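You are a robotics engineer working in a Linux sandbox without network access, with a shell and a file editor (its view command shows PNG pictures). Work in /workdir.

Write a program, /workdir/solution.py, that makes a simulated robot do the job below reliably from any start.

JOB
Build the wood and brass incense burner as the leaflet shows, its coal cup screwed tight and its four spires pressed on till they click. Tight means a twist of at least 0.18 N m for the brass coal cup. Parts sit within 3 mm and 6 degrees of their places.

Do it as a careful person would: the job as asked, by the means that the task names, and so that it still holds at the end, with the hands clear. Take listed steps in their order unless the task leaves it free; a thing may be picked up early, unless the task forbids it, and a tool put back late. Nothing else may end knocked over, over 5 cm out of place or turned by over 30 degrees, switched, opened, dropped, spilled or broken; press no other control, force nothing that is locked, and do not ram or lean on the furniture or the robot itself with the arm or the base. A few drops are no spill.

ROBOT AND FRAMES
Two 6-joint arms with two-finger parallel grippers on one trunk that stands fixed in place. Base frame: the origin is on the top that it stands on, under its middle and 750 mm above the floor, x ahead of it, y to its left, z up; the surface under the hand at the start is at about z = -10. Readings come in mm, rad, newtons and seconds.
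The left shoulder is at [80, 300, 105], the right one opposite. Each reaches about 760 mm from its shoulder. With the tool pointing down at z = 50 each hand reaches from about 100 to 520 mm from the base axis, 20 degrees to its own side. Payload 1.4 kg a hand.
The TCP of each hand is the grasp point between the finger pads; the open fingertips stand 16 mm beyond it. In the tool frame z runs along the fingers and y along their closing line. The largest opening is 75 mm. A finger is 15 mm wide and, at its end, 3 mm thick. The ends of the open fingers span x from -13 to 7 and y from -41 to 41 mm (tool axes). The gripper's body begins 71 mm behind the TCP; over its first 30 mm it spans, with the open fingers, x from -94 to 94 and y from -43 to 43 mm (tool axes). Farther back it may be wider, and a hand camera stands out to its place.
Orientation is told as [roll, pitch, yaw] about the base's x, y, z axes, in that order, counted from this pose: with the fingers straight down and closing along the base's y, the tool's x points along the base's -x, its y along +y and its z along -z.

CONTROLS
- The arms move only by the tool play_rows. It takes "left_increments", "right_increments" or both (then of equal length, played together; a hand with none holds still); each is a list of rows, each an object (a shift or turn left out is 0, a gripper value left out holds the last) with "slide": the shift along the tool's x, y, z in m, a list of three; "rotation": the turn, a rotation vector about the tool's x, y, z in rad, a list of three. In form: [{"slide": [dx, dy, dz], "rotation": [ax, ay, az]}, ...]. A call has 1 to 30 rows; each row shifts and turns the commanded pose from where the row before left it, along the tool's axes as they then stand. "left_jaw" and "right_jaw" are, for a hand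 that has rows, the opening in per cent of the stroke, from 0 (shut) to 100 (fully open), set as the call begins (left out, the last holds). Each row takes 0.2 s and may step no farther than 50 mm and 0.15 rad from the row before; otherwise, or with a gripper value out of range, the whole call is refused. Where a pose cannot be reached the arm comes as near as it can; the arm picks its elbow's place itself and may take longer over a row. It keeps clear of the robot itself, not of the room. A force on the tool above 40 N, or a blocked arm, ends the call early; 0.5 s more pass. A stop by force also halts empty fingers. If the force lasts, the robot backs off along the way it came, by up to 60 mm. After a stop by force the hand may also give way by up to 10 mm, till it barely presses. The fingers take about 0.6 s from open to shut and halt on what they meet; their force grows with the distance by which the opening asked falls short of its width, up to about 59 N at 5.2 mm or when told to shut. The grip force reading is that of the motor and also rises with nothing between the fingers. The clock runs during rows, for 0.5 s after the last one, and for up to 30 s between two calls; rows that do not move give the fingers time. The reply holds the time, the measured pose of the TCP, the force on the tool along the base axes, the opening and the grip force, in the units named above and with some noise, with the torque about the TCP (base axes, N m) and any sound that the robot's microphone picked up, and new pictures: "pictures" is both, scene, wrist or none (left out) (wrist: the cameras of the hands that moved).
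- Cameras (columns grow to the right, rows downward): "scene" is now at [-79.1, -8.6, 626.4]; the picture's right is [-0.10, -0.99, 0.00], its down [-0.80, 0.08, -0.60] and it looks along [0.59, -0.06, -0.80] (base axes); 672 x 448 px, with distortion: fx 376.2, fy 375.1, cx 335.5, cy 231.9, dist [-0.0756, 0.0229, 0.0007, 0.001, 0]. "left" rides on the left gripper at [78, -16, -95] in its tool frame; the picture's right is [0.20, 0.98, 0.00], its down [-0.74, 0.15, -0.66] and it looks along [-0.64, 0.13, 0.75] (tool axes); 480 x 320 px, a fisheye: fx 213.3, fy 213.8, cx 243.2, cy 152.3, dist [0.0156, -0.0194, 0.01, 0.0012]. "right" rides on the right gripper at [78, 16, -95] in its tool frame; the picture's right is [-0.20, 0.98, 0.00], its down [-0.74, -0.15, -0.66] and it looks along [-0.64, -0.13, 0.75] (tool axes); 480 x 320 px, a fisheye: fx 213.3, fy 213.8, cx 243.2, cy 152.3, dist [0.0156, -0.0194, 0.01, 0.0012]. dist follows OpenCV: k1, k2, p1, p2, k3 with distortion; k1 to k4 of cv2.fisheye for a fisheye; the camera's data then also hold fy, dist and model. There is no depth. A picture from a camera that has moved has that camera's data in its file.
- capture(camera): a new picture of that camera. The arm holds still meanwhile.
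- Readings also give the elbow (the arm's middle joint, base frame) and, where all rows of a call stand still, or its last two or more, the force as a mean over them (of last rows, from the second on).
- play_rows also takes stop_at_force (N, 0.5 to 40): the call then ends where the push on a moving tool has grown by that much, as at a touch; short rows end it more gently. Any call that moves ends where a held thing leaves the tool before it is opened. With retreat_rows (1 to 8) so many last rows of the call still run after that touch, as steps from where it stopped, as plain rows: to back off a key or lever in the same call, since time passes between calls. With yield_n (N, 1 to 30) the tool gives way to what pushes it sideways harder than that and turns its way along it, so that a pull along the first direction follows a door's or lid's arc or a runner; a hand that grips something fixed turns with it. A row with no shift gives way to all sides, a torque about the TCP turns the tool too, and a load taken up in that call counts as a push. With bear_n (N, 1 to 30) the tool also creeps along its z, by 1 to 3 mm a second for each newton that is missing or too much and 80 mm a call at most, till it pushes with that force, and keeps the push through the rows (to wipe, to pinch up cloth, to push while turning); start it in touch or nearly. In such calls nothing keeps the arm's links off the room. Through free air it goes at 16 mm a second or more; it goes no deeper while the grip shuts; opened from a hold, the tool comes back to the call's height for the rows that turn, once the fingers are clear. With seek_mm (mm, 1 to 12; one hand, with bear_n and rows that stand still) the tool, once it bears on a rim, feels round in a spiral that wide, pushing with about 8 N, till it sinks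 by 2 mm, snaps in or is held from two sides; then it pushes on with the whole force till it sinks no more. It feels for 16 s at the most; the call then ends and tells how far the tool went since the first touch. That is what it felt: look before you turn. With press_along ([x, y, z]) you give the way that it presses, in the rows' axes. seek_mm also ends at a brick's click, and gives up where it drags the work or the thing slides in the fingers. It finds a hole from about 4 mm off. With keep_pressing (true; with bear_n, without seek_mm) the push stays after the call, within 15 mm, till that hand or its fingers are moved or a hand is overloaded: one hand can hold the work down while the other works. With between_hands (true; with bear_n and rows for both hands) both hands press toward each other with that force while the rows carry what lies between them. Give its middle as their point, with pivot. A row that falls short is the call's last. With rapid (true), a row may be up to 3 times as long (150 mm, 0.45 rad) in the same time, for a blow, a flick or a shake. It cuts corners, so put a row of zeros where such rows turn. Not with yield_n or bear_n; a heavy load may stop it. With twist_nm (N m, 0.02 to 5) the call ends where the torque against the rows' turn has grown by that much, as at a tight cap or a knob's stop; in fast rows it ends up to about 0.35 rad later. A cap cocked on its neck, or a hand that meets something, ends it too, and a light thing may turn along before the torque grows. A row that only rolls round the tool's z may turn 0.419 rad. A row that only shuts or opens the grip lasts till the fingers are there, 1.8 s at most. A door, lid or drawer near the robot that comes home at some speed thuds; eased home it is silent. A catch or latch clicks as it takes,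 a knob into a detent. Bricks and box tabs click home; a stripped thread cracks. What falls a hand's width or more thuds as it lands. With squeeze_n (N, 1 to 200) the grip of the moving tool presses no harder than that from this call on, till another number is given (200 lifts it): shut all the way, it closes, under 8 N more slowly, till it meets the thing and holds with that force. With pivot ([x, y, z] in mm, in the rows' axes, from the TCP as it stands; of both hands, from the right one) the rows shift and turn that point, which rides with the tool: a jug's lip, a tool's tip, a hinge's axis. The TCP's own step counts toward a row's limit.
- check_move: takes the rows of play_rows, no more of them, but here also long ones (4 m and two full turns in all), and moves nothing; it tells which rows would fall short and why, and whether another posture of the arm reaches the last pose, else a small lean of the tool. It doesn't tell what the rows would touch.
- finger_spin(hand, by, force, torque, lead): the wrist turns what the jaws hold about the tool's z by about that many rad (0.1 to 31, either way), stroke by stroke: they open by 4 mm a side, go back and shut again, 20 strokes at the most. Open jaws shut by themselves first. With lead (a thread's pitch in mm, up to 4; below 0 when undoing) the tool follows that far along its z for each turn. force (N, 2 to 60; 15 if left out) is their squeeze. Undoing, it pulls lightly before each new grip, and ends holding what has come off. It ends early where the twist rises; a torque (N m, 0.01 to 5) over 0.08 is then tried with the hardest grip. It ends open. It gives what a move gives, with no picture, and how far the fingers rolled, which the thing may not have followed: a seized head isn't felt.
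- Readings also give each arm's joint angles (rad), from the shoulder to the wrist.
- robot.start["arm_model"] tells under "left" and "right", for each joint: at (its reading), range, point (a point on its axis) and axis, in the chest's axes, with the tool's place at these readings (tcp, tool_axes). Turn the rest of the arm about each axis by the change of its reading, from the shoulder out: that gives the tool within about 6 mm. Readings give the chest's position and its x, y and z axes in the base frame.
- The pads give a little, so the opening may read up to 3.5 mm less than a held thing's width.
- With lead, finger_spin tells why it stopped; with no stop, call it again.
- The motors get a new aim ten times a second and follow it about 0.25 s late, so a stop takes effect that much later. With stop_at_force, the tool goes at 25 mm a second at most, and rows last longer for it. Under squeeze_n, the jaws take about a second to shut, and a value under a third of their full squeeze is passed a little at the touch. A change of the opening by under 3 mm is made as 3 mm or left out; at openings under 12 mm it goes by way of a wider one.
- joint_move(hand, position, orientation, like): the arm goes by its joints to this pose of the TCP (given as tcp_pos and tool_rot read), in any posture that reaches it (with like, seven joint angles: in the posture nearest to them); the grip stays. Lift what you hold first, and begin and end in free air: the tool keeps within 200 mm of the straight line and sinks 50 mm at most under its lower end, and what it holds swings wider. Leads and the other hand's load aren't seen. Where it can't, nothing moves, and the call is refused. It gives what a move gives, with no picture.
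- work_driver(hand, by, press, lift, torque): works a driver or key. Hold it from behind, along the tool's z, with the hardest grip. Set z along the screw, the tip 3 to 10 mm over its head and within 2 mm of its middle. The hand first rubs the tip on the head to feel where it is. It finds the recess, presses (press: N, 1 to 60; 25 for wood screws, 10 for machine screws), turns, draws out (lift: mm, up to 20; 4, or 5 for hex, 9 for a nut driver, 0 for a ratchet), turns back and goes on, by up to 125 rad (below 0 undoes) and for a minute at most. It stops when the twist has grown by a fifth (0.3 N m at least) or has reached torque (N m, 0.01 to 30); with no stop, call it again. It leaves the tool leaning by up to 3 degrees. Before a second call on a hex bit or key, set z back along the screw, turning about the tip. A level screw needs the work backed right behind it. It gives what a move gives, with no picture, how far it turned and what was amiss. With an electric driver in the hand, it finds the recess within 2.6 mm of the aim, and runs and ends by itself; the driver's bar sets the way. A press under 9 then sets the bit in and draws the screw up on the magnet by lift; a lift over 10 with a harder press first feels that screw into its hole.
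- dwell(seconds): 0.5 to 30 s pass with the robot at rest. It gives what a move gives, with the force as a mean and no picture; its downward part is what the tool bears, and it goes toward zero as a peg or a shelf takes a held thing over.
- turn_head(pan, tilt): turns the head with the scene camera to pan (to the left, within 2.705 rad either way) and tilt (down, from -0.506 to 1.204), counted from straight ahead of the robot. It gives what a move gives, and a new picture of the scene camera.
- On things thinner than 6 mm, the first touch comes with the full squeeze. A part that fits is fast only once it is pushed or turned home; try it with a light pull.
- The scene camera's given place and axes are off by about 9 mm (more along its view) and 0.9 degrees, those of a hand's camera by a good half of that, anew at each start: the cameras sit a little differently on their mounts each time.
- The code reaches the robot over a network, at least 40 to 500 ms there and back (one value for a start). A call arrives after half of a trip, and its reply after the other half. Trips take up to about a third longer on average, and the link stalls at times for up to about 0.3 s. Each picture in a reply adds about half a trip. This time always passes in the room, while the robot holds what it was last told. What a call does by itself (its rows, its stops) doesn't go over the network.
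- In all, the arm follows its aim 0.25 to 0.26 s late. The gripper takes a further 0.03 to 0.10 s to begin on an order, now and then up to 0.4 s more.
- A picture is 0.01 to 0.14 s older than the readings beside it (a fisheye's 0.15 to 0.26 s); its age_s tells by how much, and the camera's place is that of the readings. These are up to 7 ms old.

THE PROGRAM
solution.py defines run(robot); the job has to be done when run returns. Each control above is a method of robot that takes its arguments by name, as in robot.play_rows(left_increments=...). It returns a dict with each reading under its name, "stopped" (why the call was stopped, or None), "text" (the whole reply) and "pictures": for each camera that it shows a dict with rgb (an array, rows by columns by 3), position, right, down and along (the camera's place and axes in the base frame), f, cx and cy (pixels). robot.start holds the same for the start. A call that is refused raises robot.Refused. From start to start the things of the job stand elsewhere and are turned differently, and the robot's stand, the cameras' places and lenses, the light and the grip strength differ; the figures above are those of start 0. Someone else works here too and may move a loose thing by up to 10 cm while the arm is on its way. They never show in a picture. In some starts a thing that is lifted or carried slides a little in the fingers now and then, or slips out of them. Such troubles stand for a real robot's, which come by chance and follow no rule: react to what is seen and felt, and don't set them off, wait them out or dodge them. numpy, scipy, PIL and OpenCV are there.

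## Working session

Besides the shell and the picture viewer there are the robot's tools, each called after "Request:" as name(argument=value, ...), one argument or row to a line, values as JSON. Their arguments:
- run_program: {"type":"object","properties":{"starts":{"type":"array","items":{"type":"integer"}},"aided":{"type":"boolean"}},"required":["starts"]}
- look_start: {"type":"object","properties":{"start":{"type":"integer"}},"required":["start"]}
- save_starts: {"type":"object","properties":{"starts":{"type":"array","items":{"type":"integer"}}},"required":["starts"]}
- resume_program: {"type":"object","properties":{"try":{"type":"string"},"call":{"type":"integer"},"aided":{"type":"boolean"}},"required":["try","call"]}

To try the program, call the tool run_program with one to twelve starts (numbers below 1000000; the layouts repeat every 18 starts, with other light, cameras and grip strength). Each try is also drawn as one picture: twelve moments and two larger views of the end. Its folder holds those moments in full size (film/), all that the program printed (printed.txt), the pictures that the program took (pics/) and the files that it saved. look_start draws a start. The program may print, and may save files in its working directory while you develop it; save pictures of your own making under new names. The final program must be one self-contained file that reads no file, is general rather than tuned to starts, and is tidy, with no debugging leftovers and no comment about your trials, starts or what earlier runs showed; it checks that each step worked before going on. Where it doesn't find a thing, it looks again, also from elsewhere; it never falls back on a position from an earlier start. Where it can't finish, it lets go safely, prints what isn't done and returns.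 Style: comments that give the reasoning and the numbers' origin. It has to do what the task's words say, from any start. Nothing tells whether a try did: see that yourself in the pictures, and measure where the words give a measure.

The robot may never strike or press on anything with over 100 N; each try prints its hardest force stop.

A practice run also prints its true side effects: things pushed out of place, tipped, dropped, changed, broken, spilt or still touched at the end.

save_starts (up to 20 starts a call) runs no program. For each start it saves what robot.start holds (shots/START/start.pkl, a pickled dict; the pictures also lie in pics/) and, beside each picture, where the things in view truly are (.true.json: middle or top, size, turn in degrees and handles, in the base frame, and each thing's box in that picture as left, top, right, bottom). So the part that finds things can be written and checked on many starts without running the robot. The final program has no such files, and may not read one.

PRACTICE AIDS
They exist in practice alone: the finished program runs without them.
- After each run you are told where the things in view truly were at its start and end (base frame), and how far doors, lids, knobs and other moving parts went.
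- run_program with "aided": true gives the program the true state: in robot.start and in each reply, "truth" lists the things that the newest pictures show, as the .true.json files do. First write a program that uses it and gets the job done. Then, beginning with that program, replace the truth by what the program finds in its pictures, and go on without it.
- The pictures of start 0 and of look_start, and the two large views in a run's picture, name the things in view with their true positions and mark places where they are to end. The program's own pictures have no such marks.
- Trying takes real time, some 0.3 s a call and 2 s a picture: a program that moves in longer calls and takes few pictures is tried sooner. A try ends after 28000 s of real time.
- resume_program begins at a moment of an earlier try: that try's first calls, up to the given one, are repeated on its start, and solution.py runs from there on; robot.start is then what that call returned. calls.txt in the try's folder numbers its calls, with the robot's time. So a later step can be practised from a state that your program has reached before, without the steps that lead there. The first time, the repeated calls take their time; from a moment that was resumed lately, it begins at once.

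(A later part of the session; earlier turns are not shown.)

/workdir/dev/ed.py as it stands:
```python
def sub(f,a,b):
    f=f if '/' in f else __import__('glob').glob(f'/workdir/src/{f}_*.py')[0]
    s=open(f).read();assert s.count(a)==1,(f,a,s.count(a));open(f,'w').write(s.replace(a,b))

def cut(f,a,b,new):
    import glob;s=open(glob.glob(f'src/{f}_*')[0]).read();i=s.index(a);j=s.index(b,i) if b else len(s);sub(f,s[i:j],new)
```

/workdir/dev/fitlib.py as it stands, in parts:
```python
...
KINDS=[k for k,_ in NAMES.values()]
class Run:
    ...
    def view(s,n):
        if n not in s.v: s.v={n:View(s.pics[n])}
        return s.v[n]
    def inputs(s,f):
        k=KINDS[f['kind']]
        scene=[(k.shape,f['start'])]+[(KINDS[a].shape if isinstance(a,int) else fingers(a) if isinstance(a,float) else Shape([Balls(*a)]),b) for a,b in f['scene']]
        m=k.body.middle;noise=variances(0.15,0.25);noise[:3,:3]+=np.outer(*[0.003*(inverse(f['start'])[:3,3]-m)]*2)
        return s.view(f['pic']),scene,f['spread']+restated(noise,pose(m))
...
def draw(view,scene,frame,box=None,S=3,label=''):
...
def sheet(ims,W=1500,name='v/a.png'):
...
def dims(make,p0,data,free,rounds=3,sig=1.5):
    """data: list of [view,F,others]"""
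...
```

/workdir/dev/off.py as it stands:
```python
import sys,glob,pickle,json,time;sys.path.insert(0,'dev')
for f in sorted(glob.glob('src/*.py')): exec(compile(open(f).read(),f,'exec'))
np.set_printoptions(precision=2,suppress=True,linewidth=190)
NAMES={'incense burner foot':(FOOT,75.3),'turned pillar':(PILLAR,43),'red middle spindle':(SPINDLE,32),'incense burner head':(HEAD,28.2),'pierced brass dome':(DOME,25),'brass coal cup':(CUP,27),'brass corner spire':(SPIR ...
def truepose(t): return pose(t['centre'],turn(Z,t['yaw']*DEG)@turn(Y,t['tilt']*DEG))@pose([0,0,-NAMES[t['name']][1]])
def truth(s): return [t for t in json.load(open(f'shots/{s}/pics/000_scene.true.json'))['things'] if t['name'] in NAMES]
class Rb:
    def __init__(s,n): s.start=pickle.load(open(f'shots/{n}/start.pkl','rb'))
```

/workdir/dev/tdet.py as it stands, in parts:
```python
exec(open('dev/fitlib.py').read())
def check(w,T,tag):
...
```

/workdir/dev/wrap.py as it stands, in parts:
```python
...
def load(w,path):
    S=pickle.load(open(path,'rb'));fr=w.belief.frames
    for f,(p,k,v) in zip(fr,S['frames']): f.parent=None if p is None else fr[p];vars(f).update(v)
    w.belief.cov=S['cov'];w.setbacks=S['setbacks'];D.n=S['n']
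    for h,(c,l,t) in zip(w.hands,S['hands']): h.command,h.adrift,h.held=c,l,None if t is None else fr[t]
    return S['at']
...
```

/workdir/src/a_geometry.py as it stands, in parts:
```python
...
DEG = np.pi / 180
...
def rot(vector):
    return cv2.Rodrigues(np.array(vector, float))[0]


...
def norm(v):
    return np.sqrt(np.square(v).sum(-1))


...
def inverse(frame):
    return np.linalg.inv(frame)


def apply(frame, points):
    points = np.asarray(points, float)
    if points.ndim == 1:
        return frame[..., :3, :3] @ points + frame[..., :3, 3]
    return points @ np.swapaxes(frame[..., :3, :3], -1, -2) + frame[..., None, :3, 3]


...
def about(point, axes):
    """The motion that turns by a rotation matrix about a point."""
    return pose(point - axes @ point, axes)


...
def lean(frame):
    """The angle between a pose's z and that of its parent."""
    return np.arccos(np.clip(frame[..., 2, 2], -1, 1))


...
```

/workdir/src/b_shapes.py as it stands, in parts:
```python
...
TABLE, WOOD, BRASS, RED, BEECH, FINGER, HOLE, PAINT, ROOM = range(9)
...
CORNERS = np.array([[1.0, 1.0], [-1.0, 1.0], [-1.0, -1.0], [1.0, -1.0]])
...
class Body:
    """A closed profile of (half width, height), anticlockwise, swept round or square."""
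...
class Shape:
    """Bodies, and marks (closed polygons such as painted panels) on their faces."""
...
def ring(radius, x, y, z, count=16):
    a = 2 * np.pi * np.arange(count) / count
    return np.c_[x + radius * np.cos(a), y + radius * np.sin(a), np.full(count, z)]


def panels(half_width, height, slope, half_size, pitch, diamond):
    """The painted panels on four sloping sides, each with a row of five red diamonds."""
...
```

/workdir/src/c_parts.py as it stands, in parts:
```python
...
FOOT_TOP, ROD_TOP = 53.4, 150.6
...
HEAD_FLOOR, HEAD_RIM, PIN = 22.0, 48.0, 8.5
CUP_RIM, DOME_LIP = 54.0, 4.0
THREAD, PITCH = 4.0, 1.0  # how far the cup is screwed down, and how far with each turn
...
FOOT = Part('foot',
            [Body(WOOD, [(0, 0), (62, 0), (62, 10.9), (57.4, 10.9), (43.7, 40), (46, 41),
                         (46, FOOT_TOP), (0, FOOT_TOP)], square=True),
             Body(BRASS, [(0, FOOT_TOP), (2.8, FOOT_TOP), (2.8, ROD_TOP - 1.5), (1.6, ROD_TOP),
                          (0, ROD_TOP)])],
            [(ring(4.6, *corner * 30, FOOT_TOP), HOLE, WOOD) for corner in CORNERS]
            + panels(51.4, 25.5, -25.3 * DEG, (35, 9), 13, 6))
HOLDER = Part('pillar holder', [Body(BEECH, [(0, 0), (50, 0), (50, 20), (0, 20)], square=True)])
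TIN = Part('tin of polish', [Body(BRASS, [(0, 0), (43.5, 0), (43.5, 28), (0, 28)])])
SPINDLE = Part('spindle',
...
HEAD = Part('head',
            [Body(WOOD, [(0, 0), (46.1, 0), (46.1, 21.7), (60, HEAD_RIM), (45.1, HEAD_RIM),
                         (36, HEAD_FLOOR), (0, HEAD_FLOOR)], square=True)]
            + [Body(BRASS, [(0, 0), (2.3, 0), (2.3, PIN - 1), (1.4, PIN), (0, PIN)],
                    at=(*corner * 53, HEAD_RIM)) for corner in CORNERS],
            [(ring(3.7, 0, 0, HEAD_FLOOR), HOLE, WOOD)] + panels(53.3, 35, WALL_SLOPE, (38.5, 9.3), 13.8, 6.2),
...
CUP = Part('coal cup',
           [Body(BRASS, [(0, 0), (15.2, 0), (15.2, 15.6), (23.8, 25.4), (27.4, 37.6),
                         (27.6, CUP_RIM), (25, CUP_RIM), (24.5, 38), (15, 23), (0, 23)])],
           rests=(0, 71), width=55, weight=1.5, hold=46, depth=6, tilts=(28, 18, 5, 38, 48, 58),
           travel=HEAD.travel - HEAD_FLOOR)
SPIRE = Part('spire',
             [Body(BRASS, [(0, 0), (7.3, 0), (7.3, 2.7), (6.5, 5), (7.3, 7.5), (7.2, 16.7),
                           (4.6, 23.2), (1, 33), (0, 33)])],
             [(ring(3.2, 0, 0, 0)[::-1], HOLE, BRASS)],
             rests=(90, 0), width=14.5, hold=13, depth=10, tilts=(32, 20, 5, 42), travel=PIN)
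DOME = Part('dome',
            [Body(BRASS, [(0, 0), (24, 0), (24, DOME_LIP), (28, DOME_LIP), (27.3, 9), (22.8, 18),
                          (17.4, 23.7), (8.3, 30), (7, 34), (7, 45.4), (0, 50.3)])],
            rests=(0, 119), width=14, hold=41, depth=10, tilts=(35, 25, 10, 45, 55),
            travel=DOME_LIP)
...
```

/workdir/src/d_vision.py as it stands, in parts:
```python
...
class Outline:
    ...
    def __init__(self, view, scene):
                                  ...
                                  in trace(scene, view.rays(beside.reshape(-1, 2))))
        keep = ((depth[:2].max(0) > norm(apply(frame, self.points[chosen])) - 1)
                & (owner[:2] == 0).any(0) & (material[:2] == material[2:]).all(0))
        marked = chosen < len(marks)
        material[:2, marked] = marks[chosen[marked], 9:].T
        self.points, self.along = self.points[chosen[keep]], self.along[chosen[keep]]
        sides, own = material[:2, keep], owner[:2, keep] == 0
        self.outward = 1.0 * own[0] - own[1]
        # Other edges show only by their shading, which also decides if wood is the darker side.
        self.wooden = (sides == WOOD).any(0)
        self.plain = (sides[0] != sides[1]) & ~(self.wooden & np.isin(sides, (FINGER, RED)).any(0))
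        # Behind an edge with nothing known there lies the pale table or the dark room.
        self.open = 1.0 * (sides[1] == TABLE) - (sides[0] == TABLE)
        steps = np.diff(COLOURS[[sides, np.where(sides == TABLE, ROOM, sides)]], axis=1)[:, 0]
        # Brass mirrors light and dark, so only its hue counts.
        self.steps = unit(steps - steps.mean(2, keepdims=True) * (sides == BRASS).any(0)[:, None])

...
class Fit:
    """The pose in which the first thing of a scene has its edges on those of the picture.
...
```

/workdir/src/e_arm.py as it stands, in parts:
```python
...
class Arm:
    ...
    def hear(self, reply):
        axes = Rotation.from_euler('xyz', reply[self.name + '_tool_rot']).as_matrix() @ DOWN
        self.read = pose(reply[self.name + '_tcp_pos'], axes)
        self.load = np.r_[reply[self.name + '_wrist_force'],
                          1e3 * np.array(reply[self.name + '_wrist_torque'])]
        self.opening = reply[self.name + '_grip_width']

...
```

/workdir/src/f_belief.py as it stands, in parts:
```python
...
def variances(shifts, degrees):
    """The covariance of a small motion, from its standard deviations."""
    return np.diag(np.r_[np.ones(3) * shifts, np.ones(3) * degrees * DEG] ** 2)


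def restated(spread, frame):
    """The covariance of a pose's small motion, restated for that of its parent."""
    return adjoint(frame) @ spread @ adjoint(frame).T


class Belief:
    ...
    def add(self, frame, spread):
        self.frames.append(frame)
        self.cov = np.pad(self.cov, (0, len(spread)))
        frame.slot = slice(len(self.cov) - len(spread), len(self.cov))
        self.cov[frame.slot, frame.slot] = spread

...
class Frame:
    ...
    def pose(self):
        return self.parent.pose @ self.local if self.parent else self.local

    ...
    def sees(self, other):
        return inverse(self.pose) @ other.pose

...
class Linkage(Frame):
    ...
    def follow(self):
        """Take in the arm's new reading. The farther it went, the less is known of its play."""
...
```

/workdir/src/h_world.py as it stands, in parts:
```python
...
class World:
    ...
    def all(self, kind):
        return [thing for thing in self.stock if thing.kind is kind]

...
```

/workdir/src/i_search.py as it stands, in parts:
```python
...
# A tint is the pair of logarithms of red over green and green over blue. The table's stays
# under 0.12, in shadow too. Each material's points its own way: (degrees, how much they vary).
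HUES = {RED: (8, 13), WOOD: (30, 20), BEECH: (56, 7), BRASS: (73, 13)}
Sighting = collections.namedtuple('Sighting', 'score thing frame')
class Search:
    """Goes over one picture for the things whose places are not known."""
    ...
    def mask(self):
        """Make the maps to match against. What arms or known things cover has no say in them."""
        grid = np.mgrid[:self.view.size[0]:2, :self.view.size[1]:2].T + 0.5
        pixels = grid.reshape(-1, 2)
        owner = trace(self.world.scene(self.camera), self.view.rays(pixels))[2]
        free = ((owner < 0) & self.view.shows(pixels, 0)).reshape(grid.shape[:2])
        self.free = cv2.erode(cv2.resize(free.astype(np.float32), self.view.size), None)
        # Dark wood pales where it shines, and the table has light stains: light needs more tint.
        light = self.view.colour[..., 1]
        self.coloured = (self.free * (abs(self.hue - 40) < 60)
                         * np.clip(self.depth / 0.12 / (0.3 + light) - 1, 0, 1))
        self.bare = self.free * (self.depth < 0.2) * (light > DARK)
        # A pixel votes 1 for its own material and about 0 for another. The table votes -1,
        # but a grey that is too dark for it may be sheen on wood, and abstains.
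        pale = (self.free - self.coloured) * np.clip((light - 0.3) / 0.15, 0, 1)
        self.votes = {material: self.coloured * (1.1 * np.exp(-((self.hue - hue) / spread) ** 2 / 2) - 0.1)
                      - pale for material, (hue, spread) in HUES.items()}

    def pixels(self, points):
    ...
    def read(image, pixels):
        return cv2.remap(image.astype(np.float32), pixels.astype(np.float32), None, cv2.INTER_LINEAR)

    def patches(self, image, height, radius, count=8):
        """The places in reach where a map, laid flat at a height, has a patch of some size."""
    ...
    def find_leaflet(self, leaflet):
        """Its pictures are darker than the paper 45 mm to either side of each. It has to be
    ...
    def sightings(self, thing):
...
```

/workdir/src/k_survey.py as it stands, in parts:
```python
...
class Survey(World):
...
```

```bash
cd /workdir && cat > /tmp/t.py <<'E'
exec(open('dev/fitlib.py').read())
R=Run('026');r=Rb(0);r.start=R.rec[0][2];w=Survey(r)
x=R.rec[9][2]
for h in w.hands: h.hear(x);h.linkage.follow()
v=R.view(4);w.neck.local=v.given;s=Search(w,v,w.eye);s.find_leaflet(w.stock[0])
ims=[]
for k in (HEAD,CUP,TIN):
  t=w.all(k)[0]
  print(s.patches(np.maximum(s.votes[k.body.material],0),24,.6*k.body.extent))
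  for sc,_,f in sorted(s.sightings(t),key=lambda s:-s.score)[:8]:
    F=w.eye.sees(w.table)@f;scn=[(k.shape,F)]
    fit=Fit(v,scn,restated(variances([4, 4, 0.5], [0.5, 0.5, 10]),inverse(f) @ pose(apply(f, k.body.middle))))
    print(k.name,round(sc),f[:3,3],lean(f),fit.quality);ims.append(draw(v,scn,fit.frame,S=4 if k is not HEAD else 2))
sheet(ims)
E
OMP_NUM_THREADS=1 python3 /tmp/t.py
```

```text
[[ 240  608   24]
 [ 288 -104   24]
 [ 348  140   24]
 [ 388 -656   24]
 [ 632  556   24]
 [ 276 -372   24]
 [ 792 -244   24]]
head 5552 [ 265.11 -101.74    0.  ] 0.0 0.4574688796680498
head 4740 [ 263.58 -101.59    0.  ] 0.0 0.39282153539381853
head 3513 [ 263.38 -101.57    0.  ] 0.0 0.352112676056338
[[ 480 -184   24]
 [ 508  -92   24]
 [ 584 -444   24]
 [ 636 -484   24]
 [ 752 -236   24]
 [ 308  232   24]
 [ 232 -124   24]
 [ 292  304   24]]
coal cup 2074 [ 602.11 -444.87    0.  ] 0.0 0.35494880546075086
coal cup 1850 [ 579.01 -446.11   14.37] 1.239183768915974 0.44155844155844154
coal cup 1792 [ 582.1  -442.42   14.37] 1.239183768915974 0.40789473684210525
coal cup 1567 [503.96 -94.06   0.  ] 0.0 0.46865671641791046
coal cup 1379 [ 591.32 -435.95   14.37] 1.239183768915974 0.29180327868852457
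coal cup 1230 [486.32 -85.63  14.37] 1.239183768915974 0.4842105263157895
coal cup 1060 [ 551.46 -105.89   14.37] 1.239183768915974 0.3593220338983051
coal cup 1051 [548.91 -84.73  14.37] 1.239183768915974 0.3877551020408163
[[ 484 -184   24]
 [ 512  -92   24]
 [ 592 -448   24]
 [ 628 -476   24]
 [ 756 -236   24]
 [ 232 -124   24]
 [ 772 -156   24]
 [ 308  232   24]]
tin of polish 3989 [ 618.56 -468.41    0.  ] 0.0 0.3541666666666667
tin of polish 3986 [ 621.29 -468.3     0.  ] 0.0 0.3279569892473118
```

View /workdir/v/a.png

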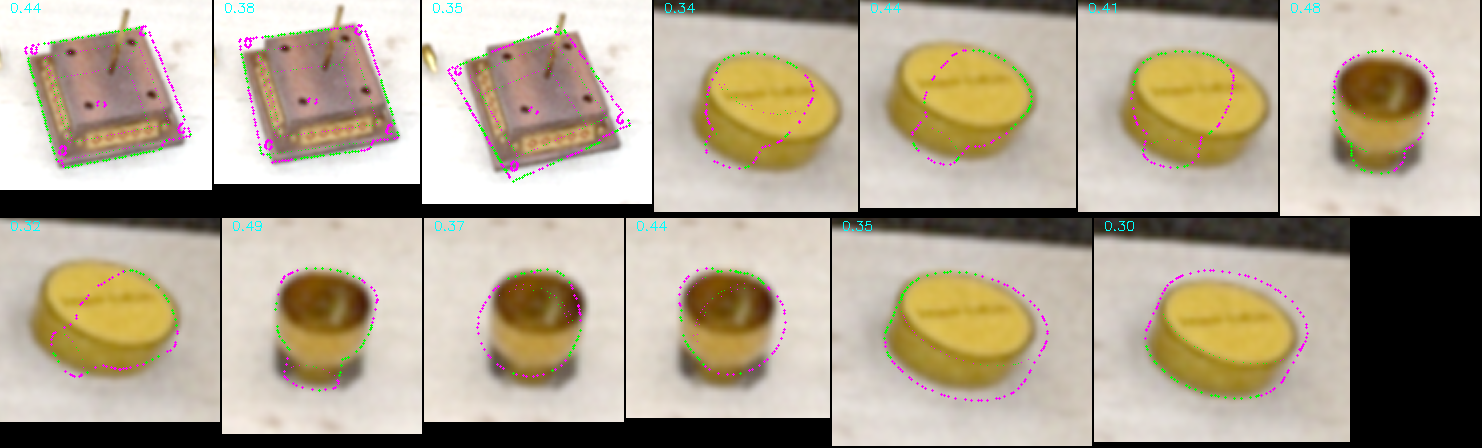

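```bash
cd /workdir && cat > /tmp/t.py <<'E'
import json,glob,collections
S=collections.defaultdict(set)
for f in glob.glob('shots/*/pics/*.true.json'):
    for t in json.load(open(f))['things']:
        S[t['name']].add(tuple(round(x) for x in t['size']))
for k,v in S.items(): print(k,sorted(v)[:8])
E
python3 /tmp/t.py
```

```text
incense burner foot [(124, 124, 151)]
turned pillar [(18, 18, 86)]
red middle spindle [(26, 26, 64)]
incense burner head [(120, 120, 56)]
pierced brass dome [(56, 56, 50)]
brass coal cup [(55, 55, 54)]
brass corner spire [(15, 15, 33)]
leaflet [(420, 193, 265)]
pillar holder [(100, 100, 20)]
tin of brass polish [(87, 87, 28)]
spindle [(10, 10, 86)]
```

```bash
cd /workdir && cat > dev/cal_dome.py <<'E'
exec(open('dev/fitlib.py').read())
R=Run('026');ims=[]
for f in R.fits:
    if KINDS[f['kind']] is DOME and f['pic'] in (144,145,146,147,148,150,151):
        v,sc,t=R.inputs(f);ims.append(draw(v,sc,f['end'],S=4,label=f['pic']))
sheet(ims)
E
OMP_NUM_THREADS=1 python3 dev/cal_dome.py
```

```text
(no output)
```

View /workdir/v/a.png

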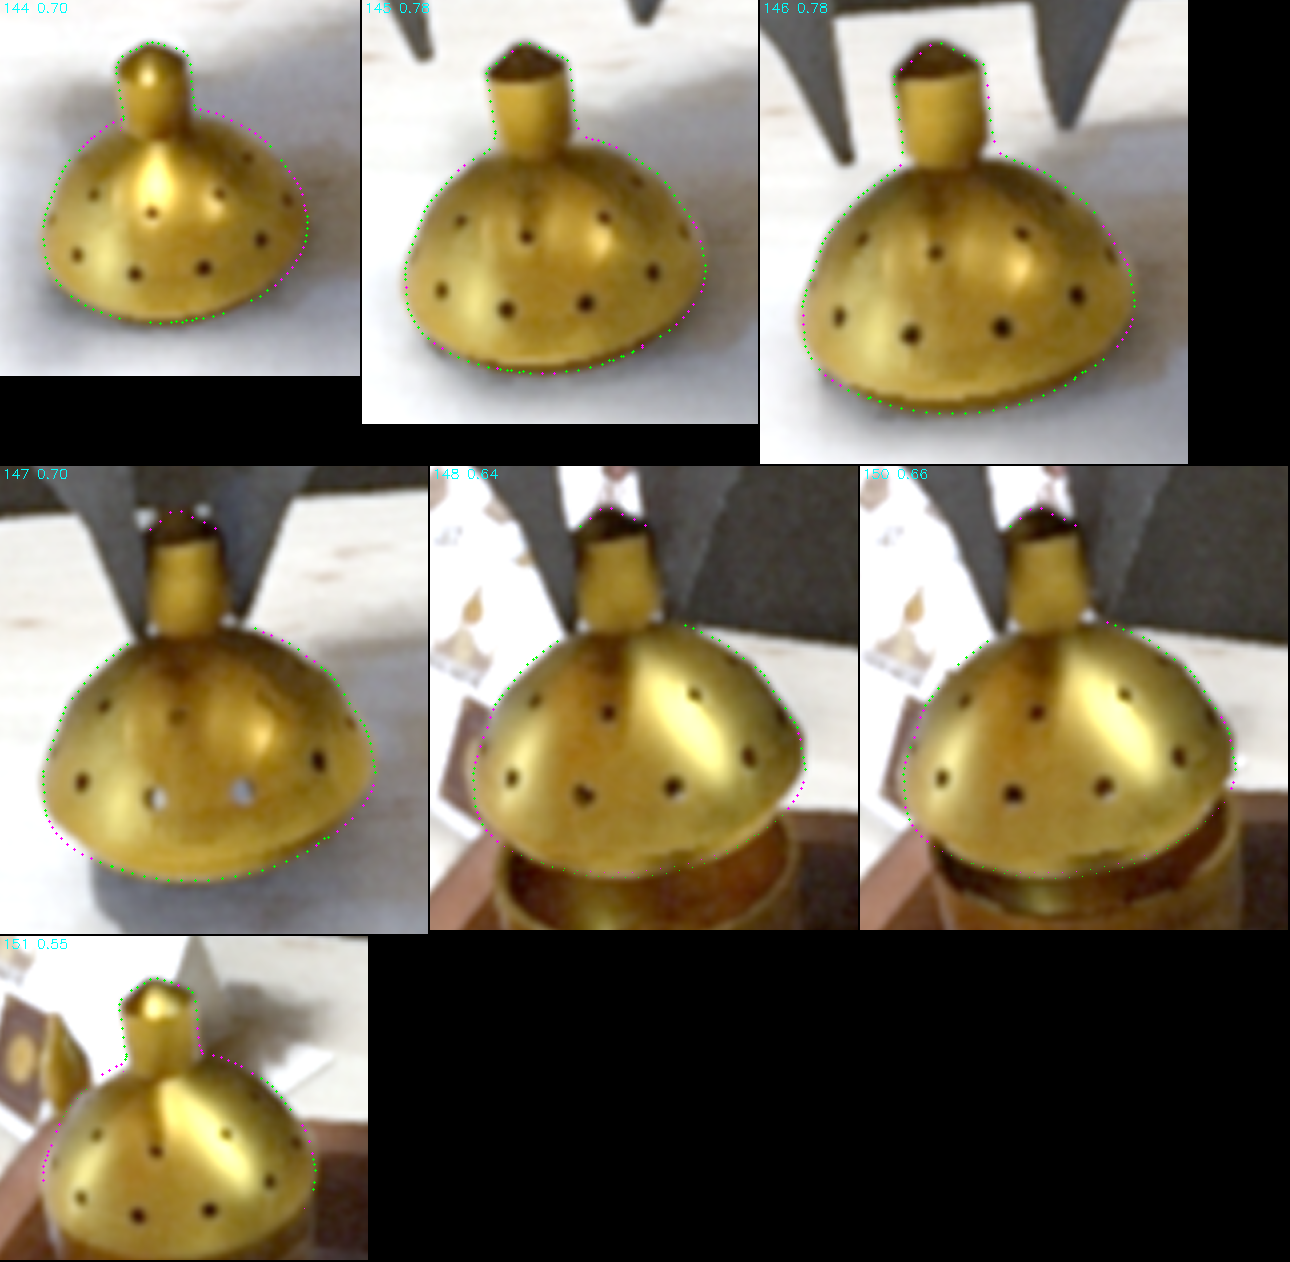

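```bash
cd /workdir && cat > dev/cal_dome.py <<'E'
exec(open('dev/fitlib.py').read())
R=Run('026');ims=[]
def get(kind,pics):
    out=[]
    for f in R.fits:
        if KINDS[f['kind']] is kind and f['pic'] in pics and f['result'] is not None:
            v,sc,t=R.inputs(f);out.append([v,f['end'],sc[1:]])
    return out
def make(p): return Shape([Body(BRASS,[(0,0),(p['l0'],0),(p['l1'],p['lip']),(p['r0'],p['lip']),(p['r1'],p['lip']+2.5),(p['r2'],16),(p['r3'],22),(12,p['z4']),(p['k0'],p['z5']),(p['k'],p['z5']+4),(p['k'],p['z6']),(0,p['top'])])])
p=dict(l0=24,l1=24,lip=7,r0=28,r1=27.3,r2=24,r3=19,z4=27,k0=6,z5=30,k=7,z6=45.4,top=50)
d=get(DOME,(144,145,146,147,148,150,151,75,76,77))
p=dims(make,p,d,[k for k in p if k not in('r0',)],6)
ims+=[draw(v,[(make(p),F)]+o,F,S=3) for v,F,o in d[3:]]
def make(p): return Shape([Body(BRASS,[(0,0),(p['r'],0),(p['r'],p['h']),(0,p['h'])])])
p=dict(r=40,h=28);d=get(TIN,range(30))[-1:];d[0][1]=d[0][1]
for r in (38,39,40,41,42,43):
    f=Fit(d[0][0],[(make(dict(r=r,h=28)),d[0][1])],variances([3,3,.1],.1));print(r,f.quality)
def make(p): return Shape(FOOT.shape.bodies,[(ring(4.6, *c * 30, FOOT_TOP), HOLE, WOOD) for c in CORNERS]+panels(p['w'],p['h'],-25.3*DEG,(p['pu'],p['pv']),p['pitch'],p['d']))
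p=dict(w=51.4,h=25.5,pu=35,pv=9,pitch=13,d=6);d=get(FOOT,(30,32,33,38,42,50,58,63,66,71,74,92,124,125,126))
p=dims(make,p,d,list(p),5)
ims+=[draw(v,[(make(p),F)]+o,F,S=2) for v,F,o in d[2::4]]
sheet(ims)
E
OMP_NUM_THREADS=1 python3 dev/cal_dome.py
```

```text
l0=24.14±0.18 l1=24.00±0.75 lip=5.96±0.21 r1=27.22±0.12 r2=23.60±0.18 r3=18.53±0.26 z4=26.84±0.28 k0=5.44±0.32 z5=30.94±0.36 k=6.76±0.07 z6=45.59±0.27 top=50.54±0.30 [0.96 0.97 0.83 0.94 0.91 0.93 0.87 0.76 0.74 0.66]
38 1.0
39 1.0
40 1.0
41 0.7928176795580111
42 0.56657223796034
43 0.45251396648044695
w=51.50±0.05 h=25.79±0.10 pu=35.04±0.10 pv=9.19±0.05 pitch=12.61±0.04 d=6.03±0.04 [1.   1.   0.88 0.91 0.91 0.83 0.92 0.95 0.95 0.96 0.96 0.97 0.96 0.98 0.96]
```

View /workdir/v/a.png

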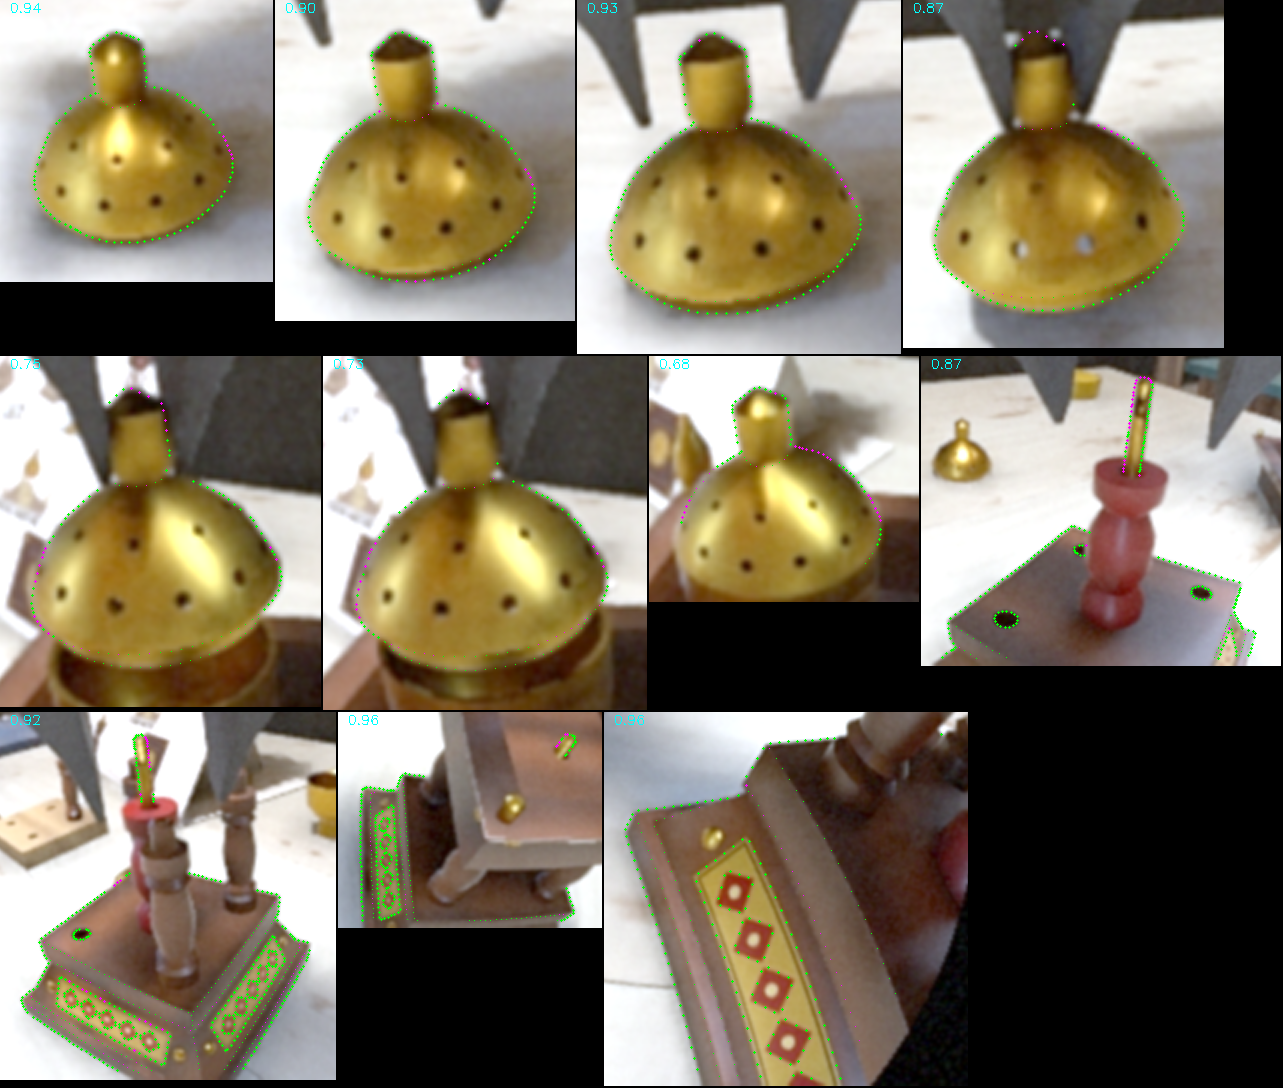

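```bash
cd /workdir && python3 - <<'E'
exec(open('dev/ed.py').read())
sub('c','CUP_RIM, DOME_LIP = 54.0, 4.0','CUP_RIM, DOME_LIP = 54.0, 6.2')
sub('c',"""(27.3, 9), (22.8, 18),
                          (17.4, 23.7), (8.3, 30), (7, 34), (7, 45.4), (0, 50.3)])],""","""(27.2, 8.5), (23.6, 16),
                          (18.5, 22), (12, 26.8), (5.4, 31), (6.8, 35), (6.8, 45.6), (0, 50.5)])],""")
sub('c','panels(51.4, 25.5, -25.3 * DEG, (35, 9), 13, 6)','panels(51.5, 25.8, -25.3 * DEG, (35, 9.2), 12.6, 6)')
sub('c','(43.5, 0), (43.5, 28)','(39.5, 0), (39.5, 28)')
sub('d',"""        # Other edges show only by their shading, which also decides if wood is the darker side.
""","""        # Other edges show only by their shading, which also decides if wood is the darker side.
        # Brass beside wood mirrors it.
""")
sub('d',"np.isin(sides, (FINGER, RED))","np.isin(sides, (FINGER, RED, BRASS))")
sub('i',"""Each material's points its own way: (degrees, how much they vary).
HUES = {RED: (8, 13), WOOD: (30, 20), BEECH: (56, 7), BRASS: (73, 13)}""","""Each material's points its own way, within these degrees.
HUES = {RED: (-5, 14), WOOD: (-30, 38), BEECH: (54, 58), BRASS: (65, 82)}""")
sub('i',"(abs(self.hue - 40) < 60)","(abs(self.hue - 25) < 75)")
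sub('i',"""        self.votes = {material: self.coloured * (1.1 * np.exp(-((self.hue - hue) / spread) ** 2 / 2) - 0.1)
                      - pale for material, (hue, spread) in HUES.items()}
""","""        self.votes = {}
        for material, hues in HUES.items():
            likeness = np.exp(-((self.hue - np.clip(self.hue, *hues)) / 11) ** 2)
            self.votes[material] = self.coloured * (1.1 * likeness - 0.1) - pale
""")
E
cat > dev/cal_cup.py <<'E'
exec(open('dev/cal_dome.py').read().split('def make')[0])
def make(p): return Shape([Body(BRASS,[(0,0),(p['s0'],0),(p['s1'],p['z1']),(p['r1'],21),(p['r2'],27),(p['r3'],37),(p['r4'],54),(p['ri'],54),(24.5,38),(15,23),(0,23)])])
p=dict(s0=15.2,s1=15.2,z1=15.6,r1=20.5,r2=24.3,r3=27.3,r4=27.5,ri=25)
d=get(CUP,(75,76,77,78,79,81,104,105,140,141,143))
p=dims(make,p,d,[k for k in p if k not in('r4',)],6)
ims+=[draw(v,[(make(p),F)]+o,F,S=3) for v,F,o in d[:8]]
def make(p): return Shape([Body(BRASS,[(0,0),(p['a'],0),(p['a'],p['z1']),(p['b'],5),(p['c'],p['z2']),(p['d'],p['z3']),(p['e'],23.2),(p['f'],33),(0,33)])],[(ring(p['h'],0,0,0)[::-1],HOLE,BRASS)])
p=dict(a=7.3,z1=2.7,b=6.5,c=7.3,z2=7.5,d=7.2,z3=16.7,e=4.6,f=1,h=3.2)
d=[x for x in get(SPIRE,(85,86,87,88,94,97,98,99,100,106,107,113,114,115,116,122,125,126,127,128,134,135,136,142)) if norm(x[1][:3,3])<175]
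p=dims(make,p,d,list(p),5)
ims+=[draw(v,[(make(p),F)]+o,F,S=3) for v,F,o in d[::2]]
sheet(ims)
E
OMP_NUM_THREADS=1 python3 dev/cal_cup.py
```

```text
s0=15.82±0.18 s1=14.75±0.40 z1=15.27±0.46 r1=20.24±0.17 r2=24.44±0.14 r3=26.86±0.15 ri=24.92±0.06 [0.68 0.68 0.57 0.47 0.67 0.62 0.78 0.7  0.72 0.65 0.69]
a=7.29±0.05 z1=2.45±0.37 b=6.52±0.09 c=7.30±0.06 z2=7.54±0.36 d=7.22±0.06 z3=16.91±0.19 e=4.42±0.05 f=1.09±0.05 h=3.00±0.12 [0.99 0.96 1.   0.91 0.85 0.53 0.71 0.94 0.91 0.87 0.51 0.66 0.99 1.   0.96 1.   0.87 0.83 0.78 0.53 0.91 0.91 1.   0.95 0.81 0.74 0.76 0.82 0.91 0.68 1.   0.99 0.93]
```

View /workdir/v/a.png

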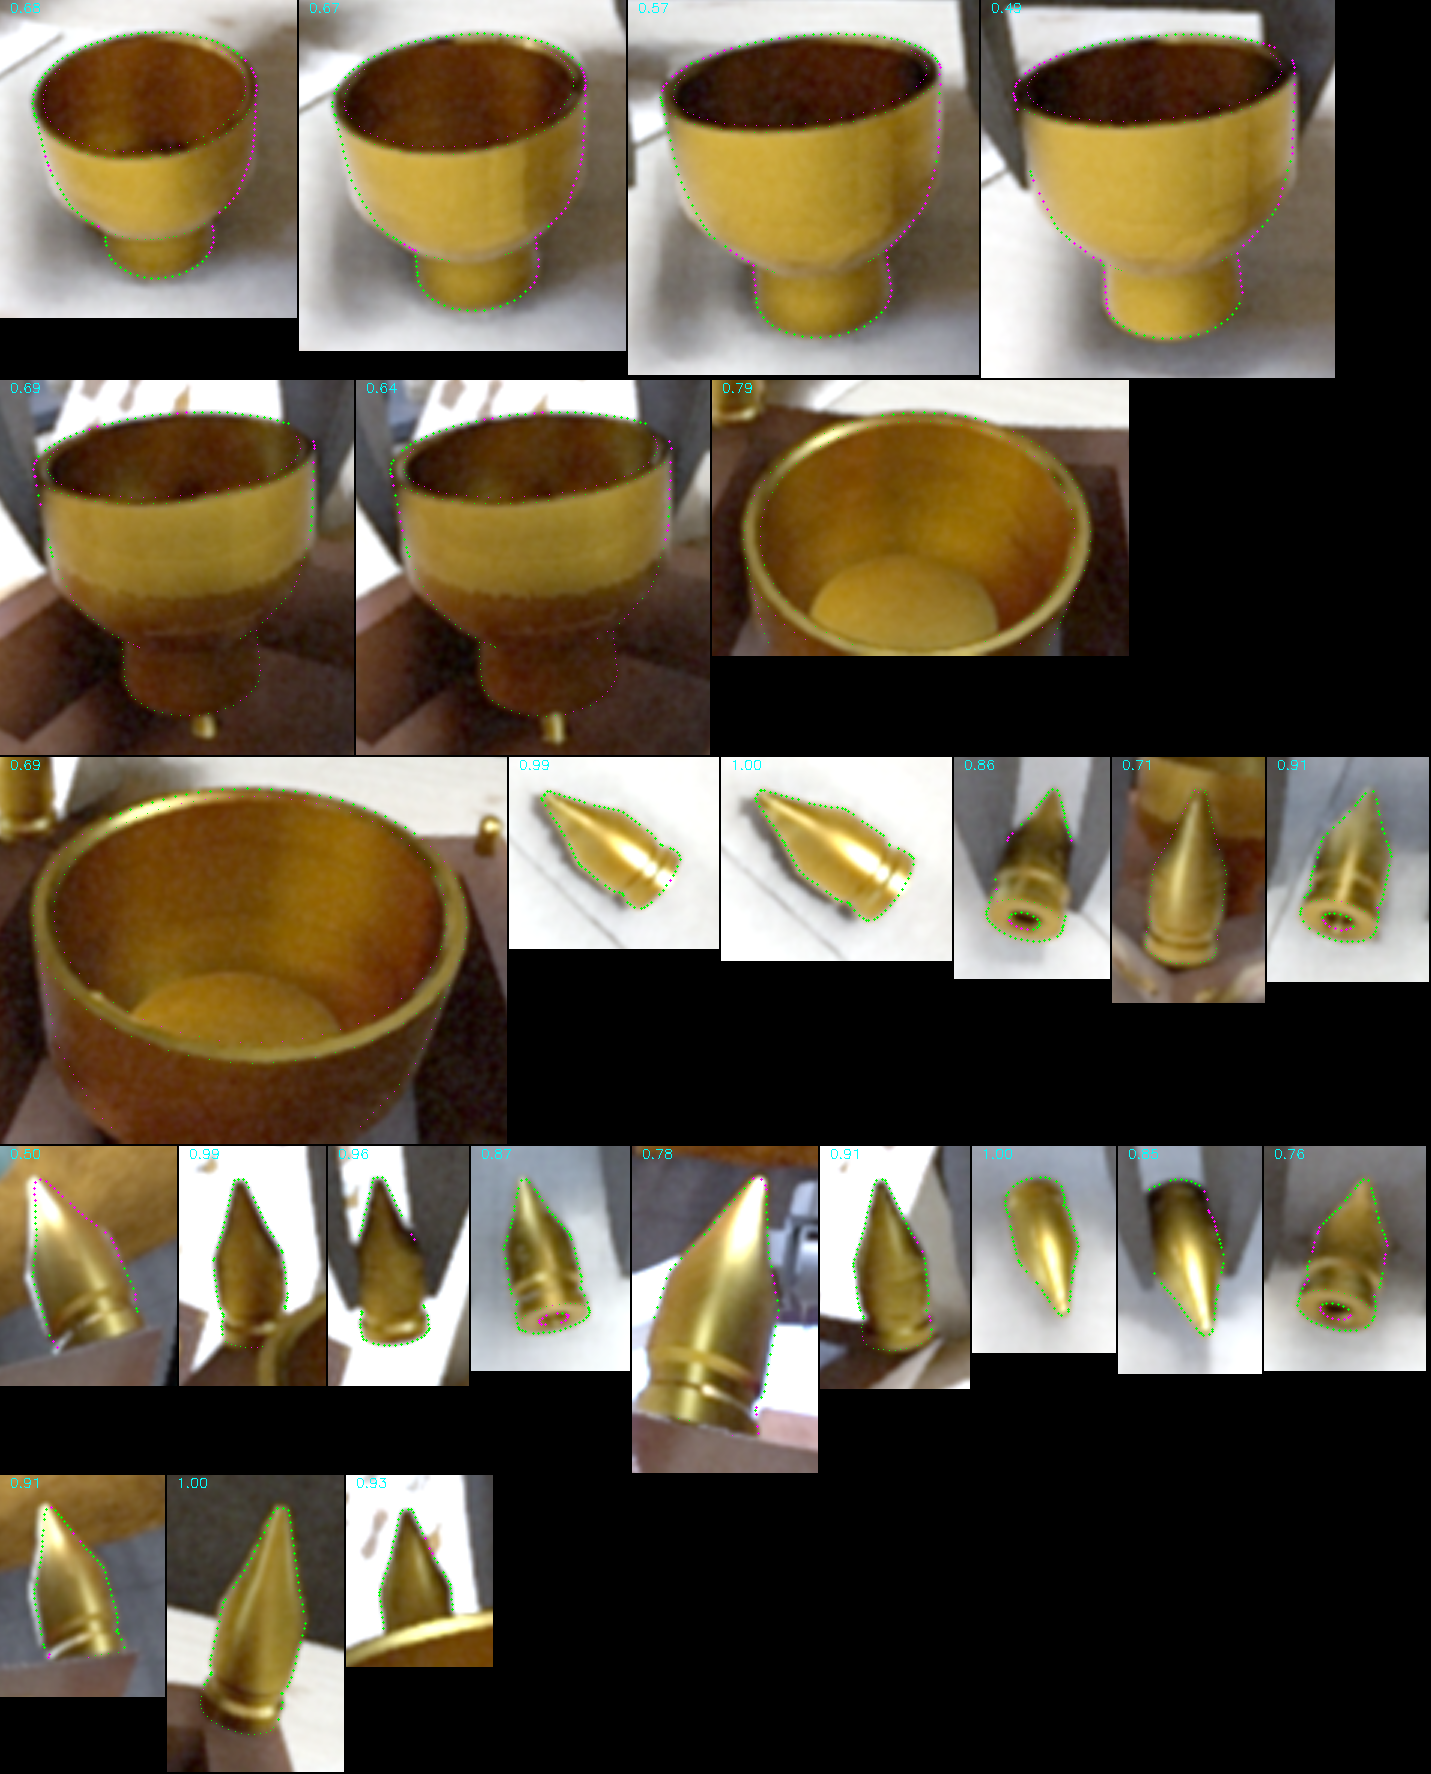

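```bash
cd /workdir && python3 - <<'E'
exec(open('dev/ed.py').read())
sub('c',"""(15.2, 0), (15.2, 15.6), (23.8, 25.4), (27.4, 37.6),
                         (27.6, CUP_RIM)""","""(15.7, 0), (15.5, 15.6), (23.8, 25.4), (27.3, 37.6),
                         (27.5, CUP_RIM)""")
sub('c',"ring(3.2, 0, 0, 0)","ring(3, 0, 0, 0)")
sub('d',"""        # Behind an edge with nothing""","""        if shape.bodies[0].material == BRASS:  # broad, steep flanks fade into what they mirror
            flare = (self.points[:, :2] * self.along[:, :2]).sum(1) * self.along[:, 2]
            self.plain &= (flare < -0.1) | (self.along[:, 2] == 0) | (norm(self.points[:, :2]) < 12)
        # Behind an edge with nothing""")
E
cat > dev/replay.py <<'E'
exec(open('dev/fitlib.py').read())
R=Run(sys.argv[1]);kind=eval(sys.argv[2]);o=[]
for f in R.fits:
    if KINDS[f['kind']] is kind and f['result'] is not None:
        v,sc,t=R.inputs(f);a=Fit(v,sc,t);o.append(f"{f['pic']}{'h' if v.fisheye else 's'}:{f['result']*100:.0f}>{a.quality*100:.0f}")
print(*o)
E
export OMP_NUM_THREADS=1; python3 dev/replay.py 026 CUP;  (python3 dev/tdet.py 0 1 2 3 4 5 6 7 8 9 10 11 12 > /tmp/a.txt 2>&1 &  python3 dev/tdet.py 026_start22 025_start{23,24,25,27,28} 13 14 15 16 17 > /tmp/b.txt 2>&1; wait); cat /tmp/a.txt /tmp/b.txt | sed 's/; NO tin of polish//'
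```

```text
4s:0>43 4s:0>15 4s:0>22 4s:54>15 10s:55>54 12s:52>45 14s:54>48 16s:52>43 18s:55>48 20s:56>50 22s:51>46 24s:0>48 24s:73>78 75h:65>68 76h:61>64 77h:56>58 78h:48>54 79h:0>64 80s:0>0 81h:0>66 82h:0>58 83s:0>63 88h:81>81 89s:55>80 91h:84>88 92h:0>72 93h:46>75 94h:49>77 95h:0>75 100h:56>63 101s:60>72 102h:66>69 103h:60>75 104h:79>58 105h:48>65 106h:0>60 108h:0>68 109s:47>79 110h:0>71 111h:0>68 116h:57>64 117s:0>62 118h:65>60 119h:0>45 120h:0>51 121h:47>44 122h:46>70 123h:0>82 136h:59>67 137s:55>84 138h:59>59 139h:46>64 140h:84>48 141h:54>71 142h:46>69 143h:70>66 148h:0>59 149s:0>72 150h:0>65 151h:0>60
0 7s; ; NO coal cup; BAD spire 14mm 38deg at [421. 206.   2.]
1 7s; ; NO dome
2 7s; ; NO coal cup
3 6s; cup:0.5; NO head; NO dome
4 6s; ; NO head
5 7s; ; NO spire
6 6s; ; NO head; NO coal cup; BAD spire 8mm 33deg at [392.   1.   1.]
7 7s; foot:0; NO dome
8 7s; spire90:0 spire90:0; NO head; NO spire
9 6s; leafl:0; BAD leaflet 564mm 31deg at [ 429. -290.   85.]; NO head; NO coal cup
10 7s; ; ?leaflet; BAD spire 5mm 176deg at [491. 462.   4.]; NO spire; NO spire
11 7s; ; NO coal cup
12 7s; ; NO dome
026_start22 8s; 
025_start23 8s; foot:0
025_start24 9s; ; ?tin of polish; BAD spire 3mm 30deg at [392.   8.   3.]
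025_start25 8s; ; NO dome
025_start27 8s; 
025_start28 8s; ; ?leaflet
13 7s; ; NO head
14 7s; 
15 7s; 
16 7s; ; NO spire
17 7s; 
```

```bash
cd /workdir && cat > /tmp/t.py <<'E'
exec(open('dev/fitlib.py').read())
R=Run('026')
for f in R.fits:
    if KINDS[f['kind']] is SPIRE and f['table'] and f['pic'] in (27,43,84,85,86,96,98,112,114,124,126,132,134):
        v,sc,t=R.inputs(f);o=[]
        F=f['end'];eye=inverse(F)[:3,3]
        up=np.linalg.eigh(f['slack'][3:,3:])[1][:,-1]
        for a in (0,30,-30,60,150,180,-150):
            M=about(SPIRE.body.middle,rot(up*a*DEG));
            fit=Fit(v,[(sc[0][0],F@M)]+sc[1:],restated(restated(t+f['slack'],pose(-SPIRE.body.middle)),pose(SPIRE.body.middle,M[:3,:3].T)));o.append(f'{a}:{fit.quality:.2f}/{lean(inverse(F)@fit.frame)/DEG:.0f}')
        print(f['pic'],*o)
E
OMP_NUM_THREADS=1 python3 /tmp/t.py
```

```text
27 0:1.00/3 30:0.64/32 -30:0.85/27 60:0.30/58 150:0.83/153 180:0.55/178 -150:0.45/151
27 0:1.00/5 30:0.00/23 -30:0.23/24 60:0.00/60 150:0.47/146 180:0.57/180 -150:0.50/147
43 0:0.81/2 30:0.28/25 -30:0.35/27 60:0.18/60 150:0.47/150 180:0.78/178 -150:0.35/150
84 0:0.99/1 30:0.30/29 -30:0.28/32 60:0.29/65 150:0.53/156 180:0.52/179 -150:0.53/159
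84 0:0.87/3 30:0.87/3 -30:0.25/24 60:0.25/61 150:0.53/161 180:0.68/178 -150:0.48/156
85 0:0.99/1 30:0.26/25 -30:0.25/32 60:0.20/64 150:0.48/154 180:0.44/179 -150:0.45/159
85 0:0.94/2 30:0.20/27 -30:0.95/2 60:0.20/63 150:0.49/156 180:0.55/179 -150:0.52/160
86 0:0.99/1 30:0.23/24 -30:0.25/32 60:0.26/67 150:0.48/153 180:0.45/179 -150:0.35/156
86 0:0.89/1 30:0.18/27 -30:0.17/23 60:0.18/60 150:0.30/153 180:0.52/180 -150:0.32/150
96 0:0.89/0 30:0.26/22 -30:0.28/26 60:0.19/61 150:0.42/157 180:0.65/178 -150:0.27/151
98 0:0.91/1 30:0.25/24 -30:0.23/26 60:0.17/58 150:0.41/159 180:0.58/179 -150:0.49/157
112 0:0.97/0 30:0.24/26 -30:0.30/23 60:0.24/60 150:0.28/152 180:0.48/179 -150:0.48/161
114 0:0.88/0 30:0.22/30 -30:0.34/21 60:0.16/61 150:0.24/152 180:0.49/180 -150:0.49/158
124 0:0.97/0 30:0.39/22 -30:0.31/22 60:0.21/60 150:0.43/159 180:0.31/177 -150:0.46/160
126 0:0.95/0 30:0.25/22 -30:0.19/32 60:0.25/58 150:0.37/159 180:0.26/177 -150:0.33/160
132 0:0.88/1 30:0.25/24 -30:0.99/2 60:0.18/64 150:0.42/157 180:0.60/179 -150:0.52/159
134 0:0.76/0 30:0.14/24 -30:0.18/25 60:0.21/60 150:0.20/149 180:0.38/179 -150:0.25/150
```

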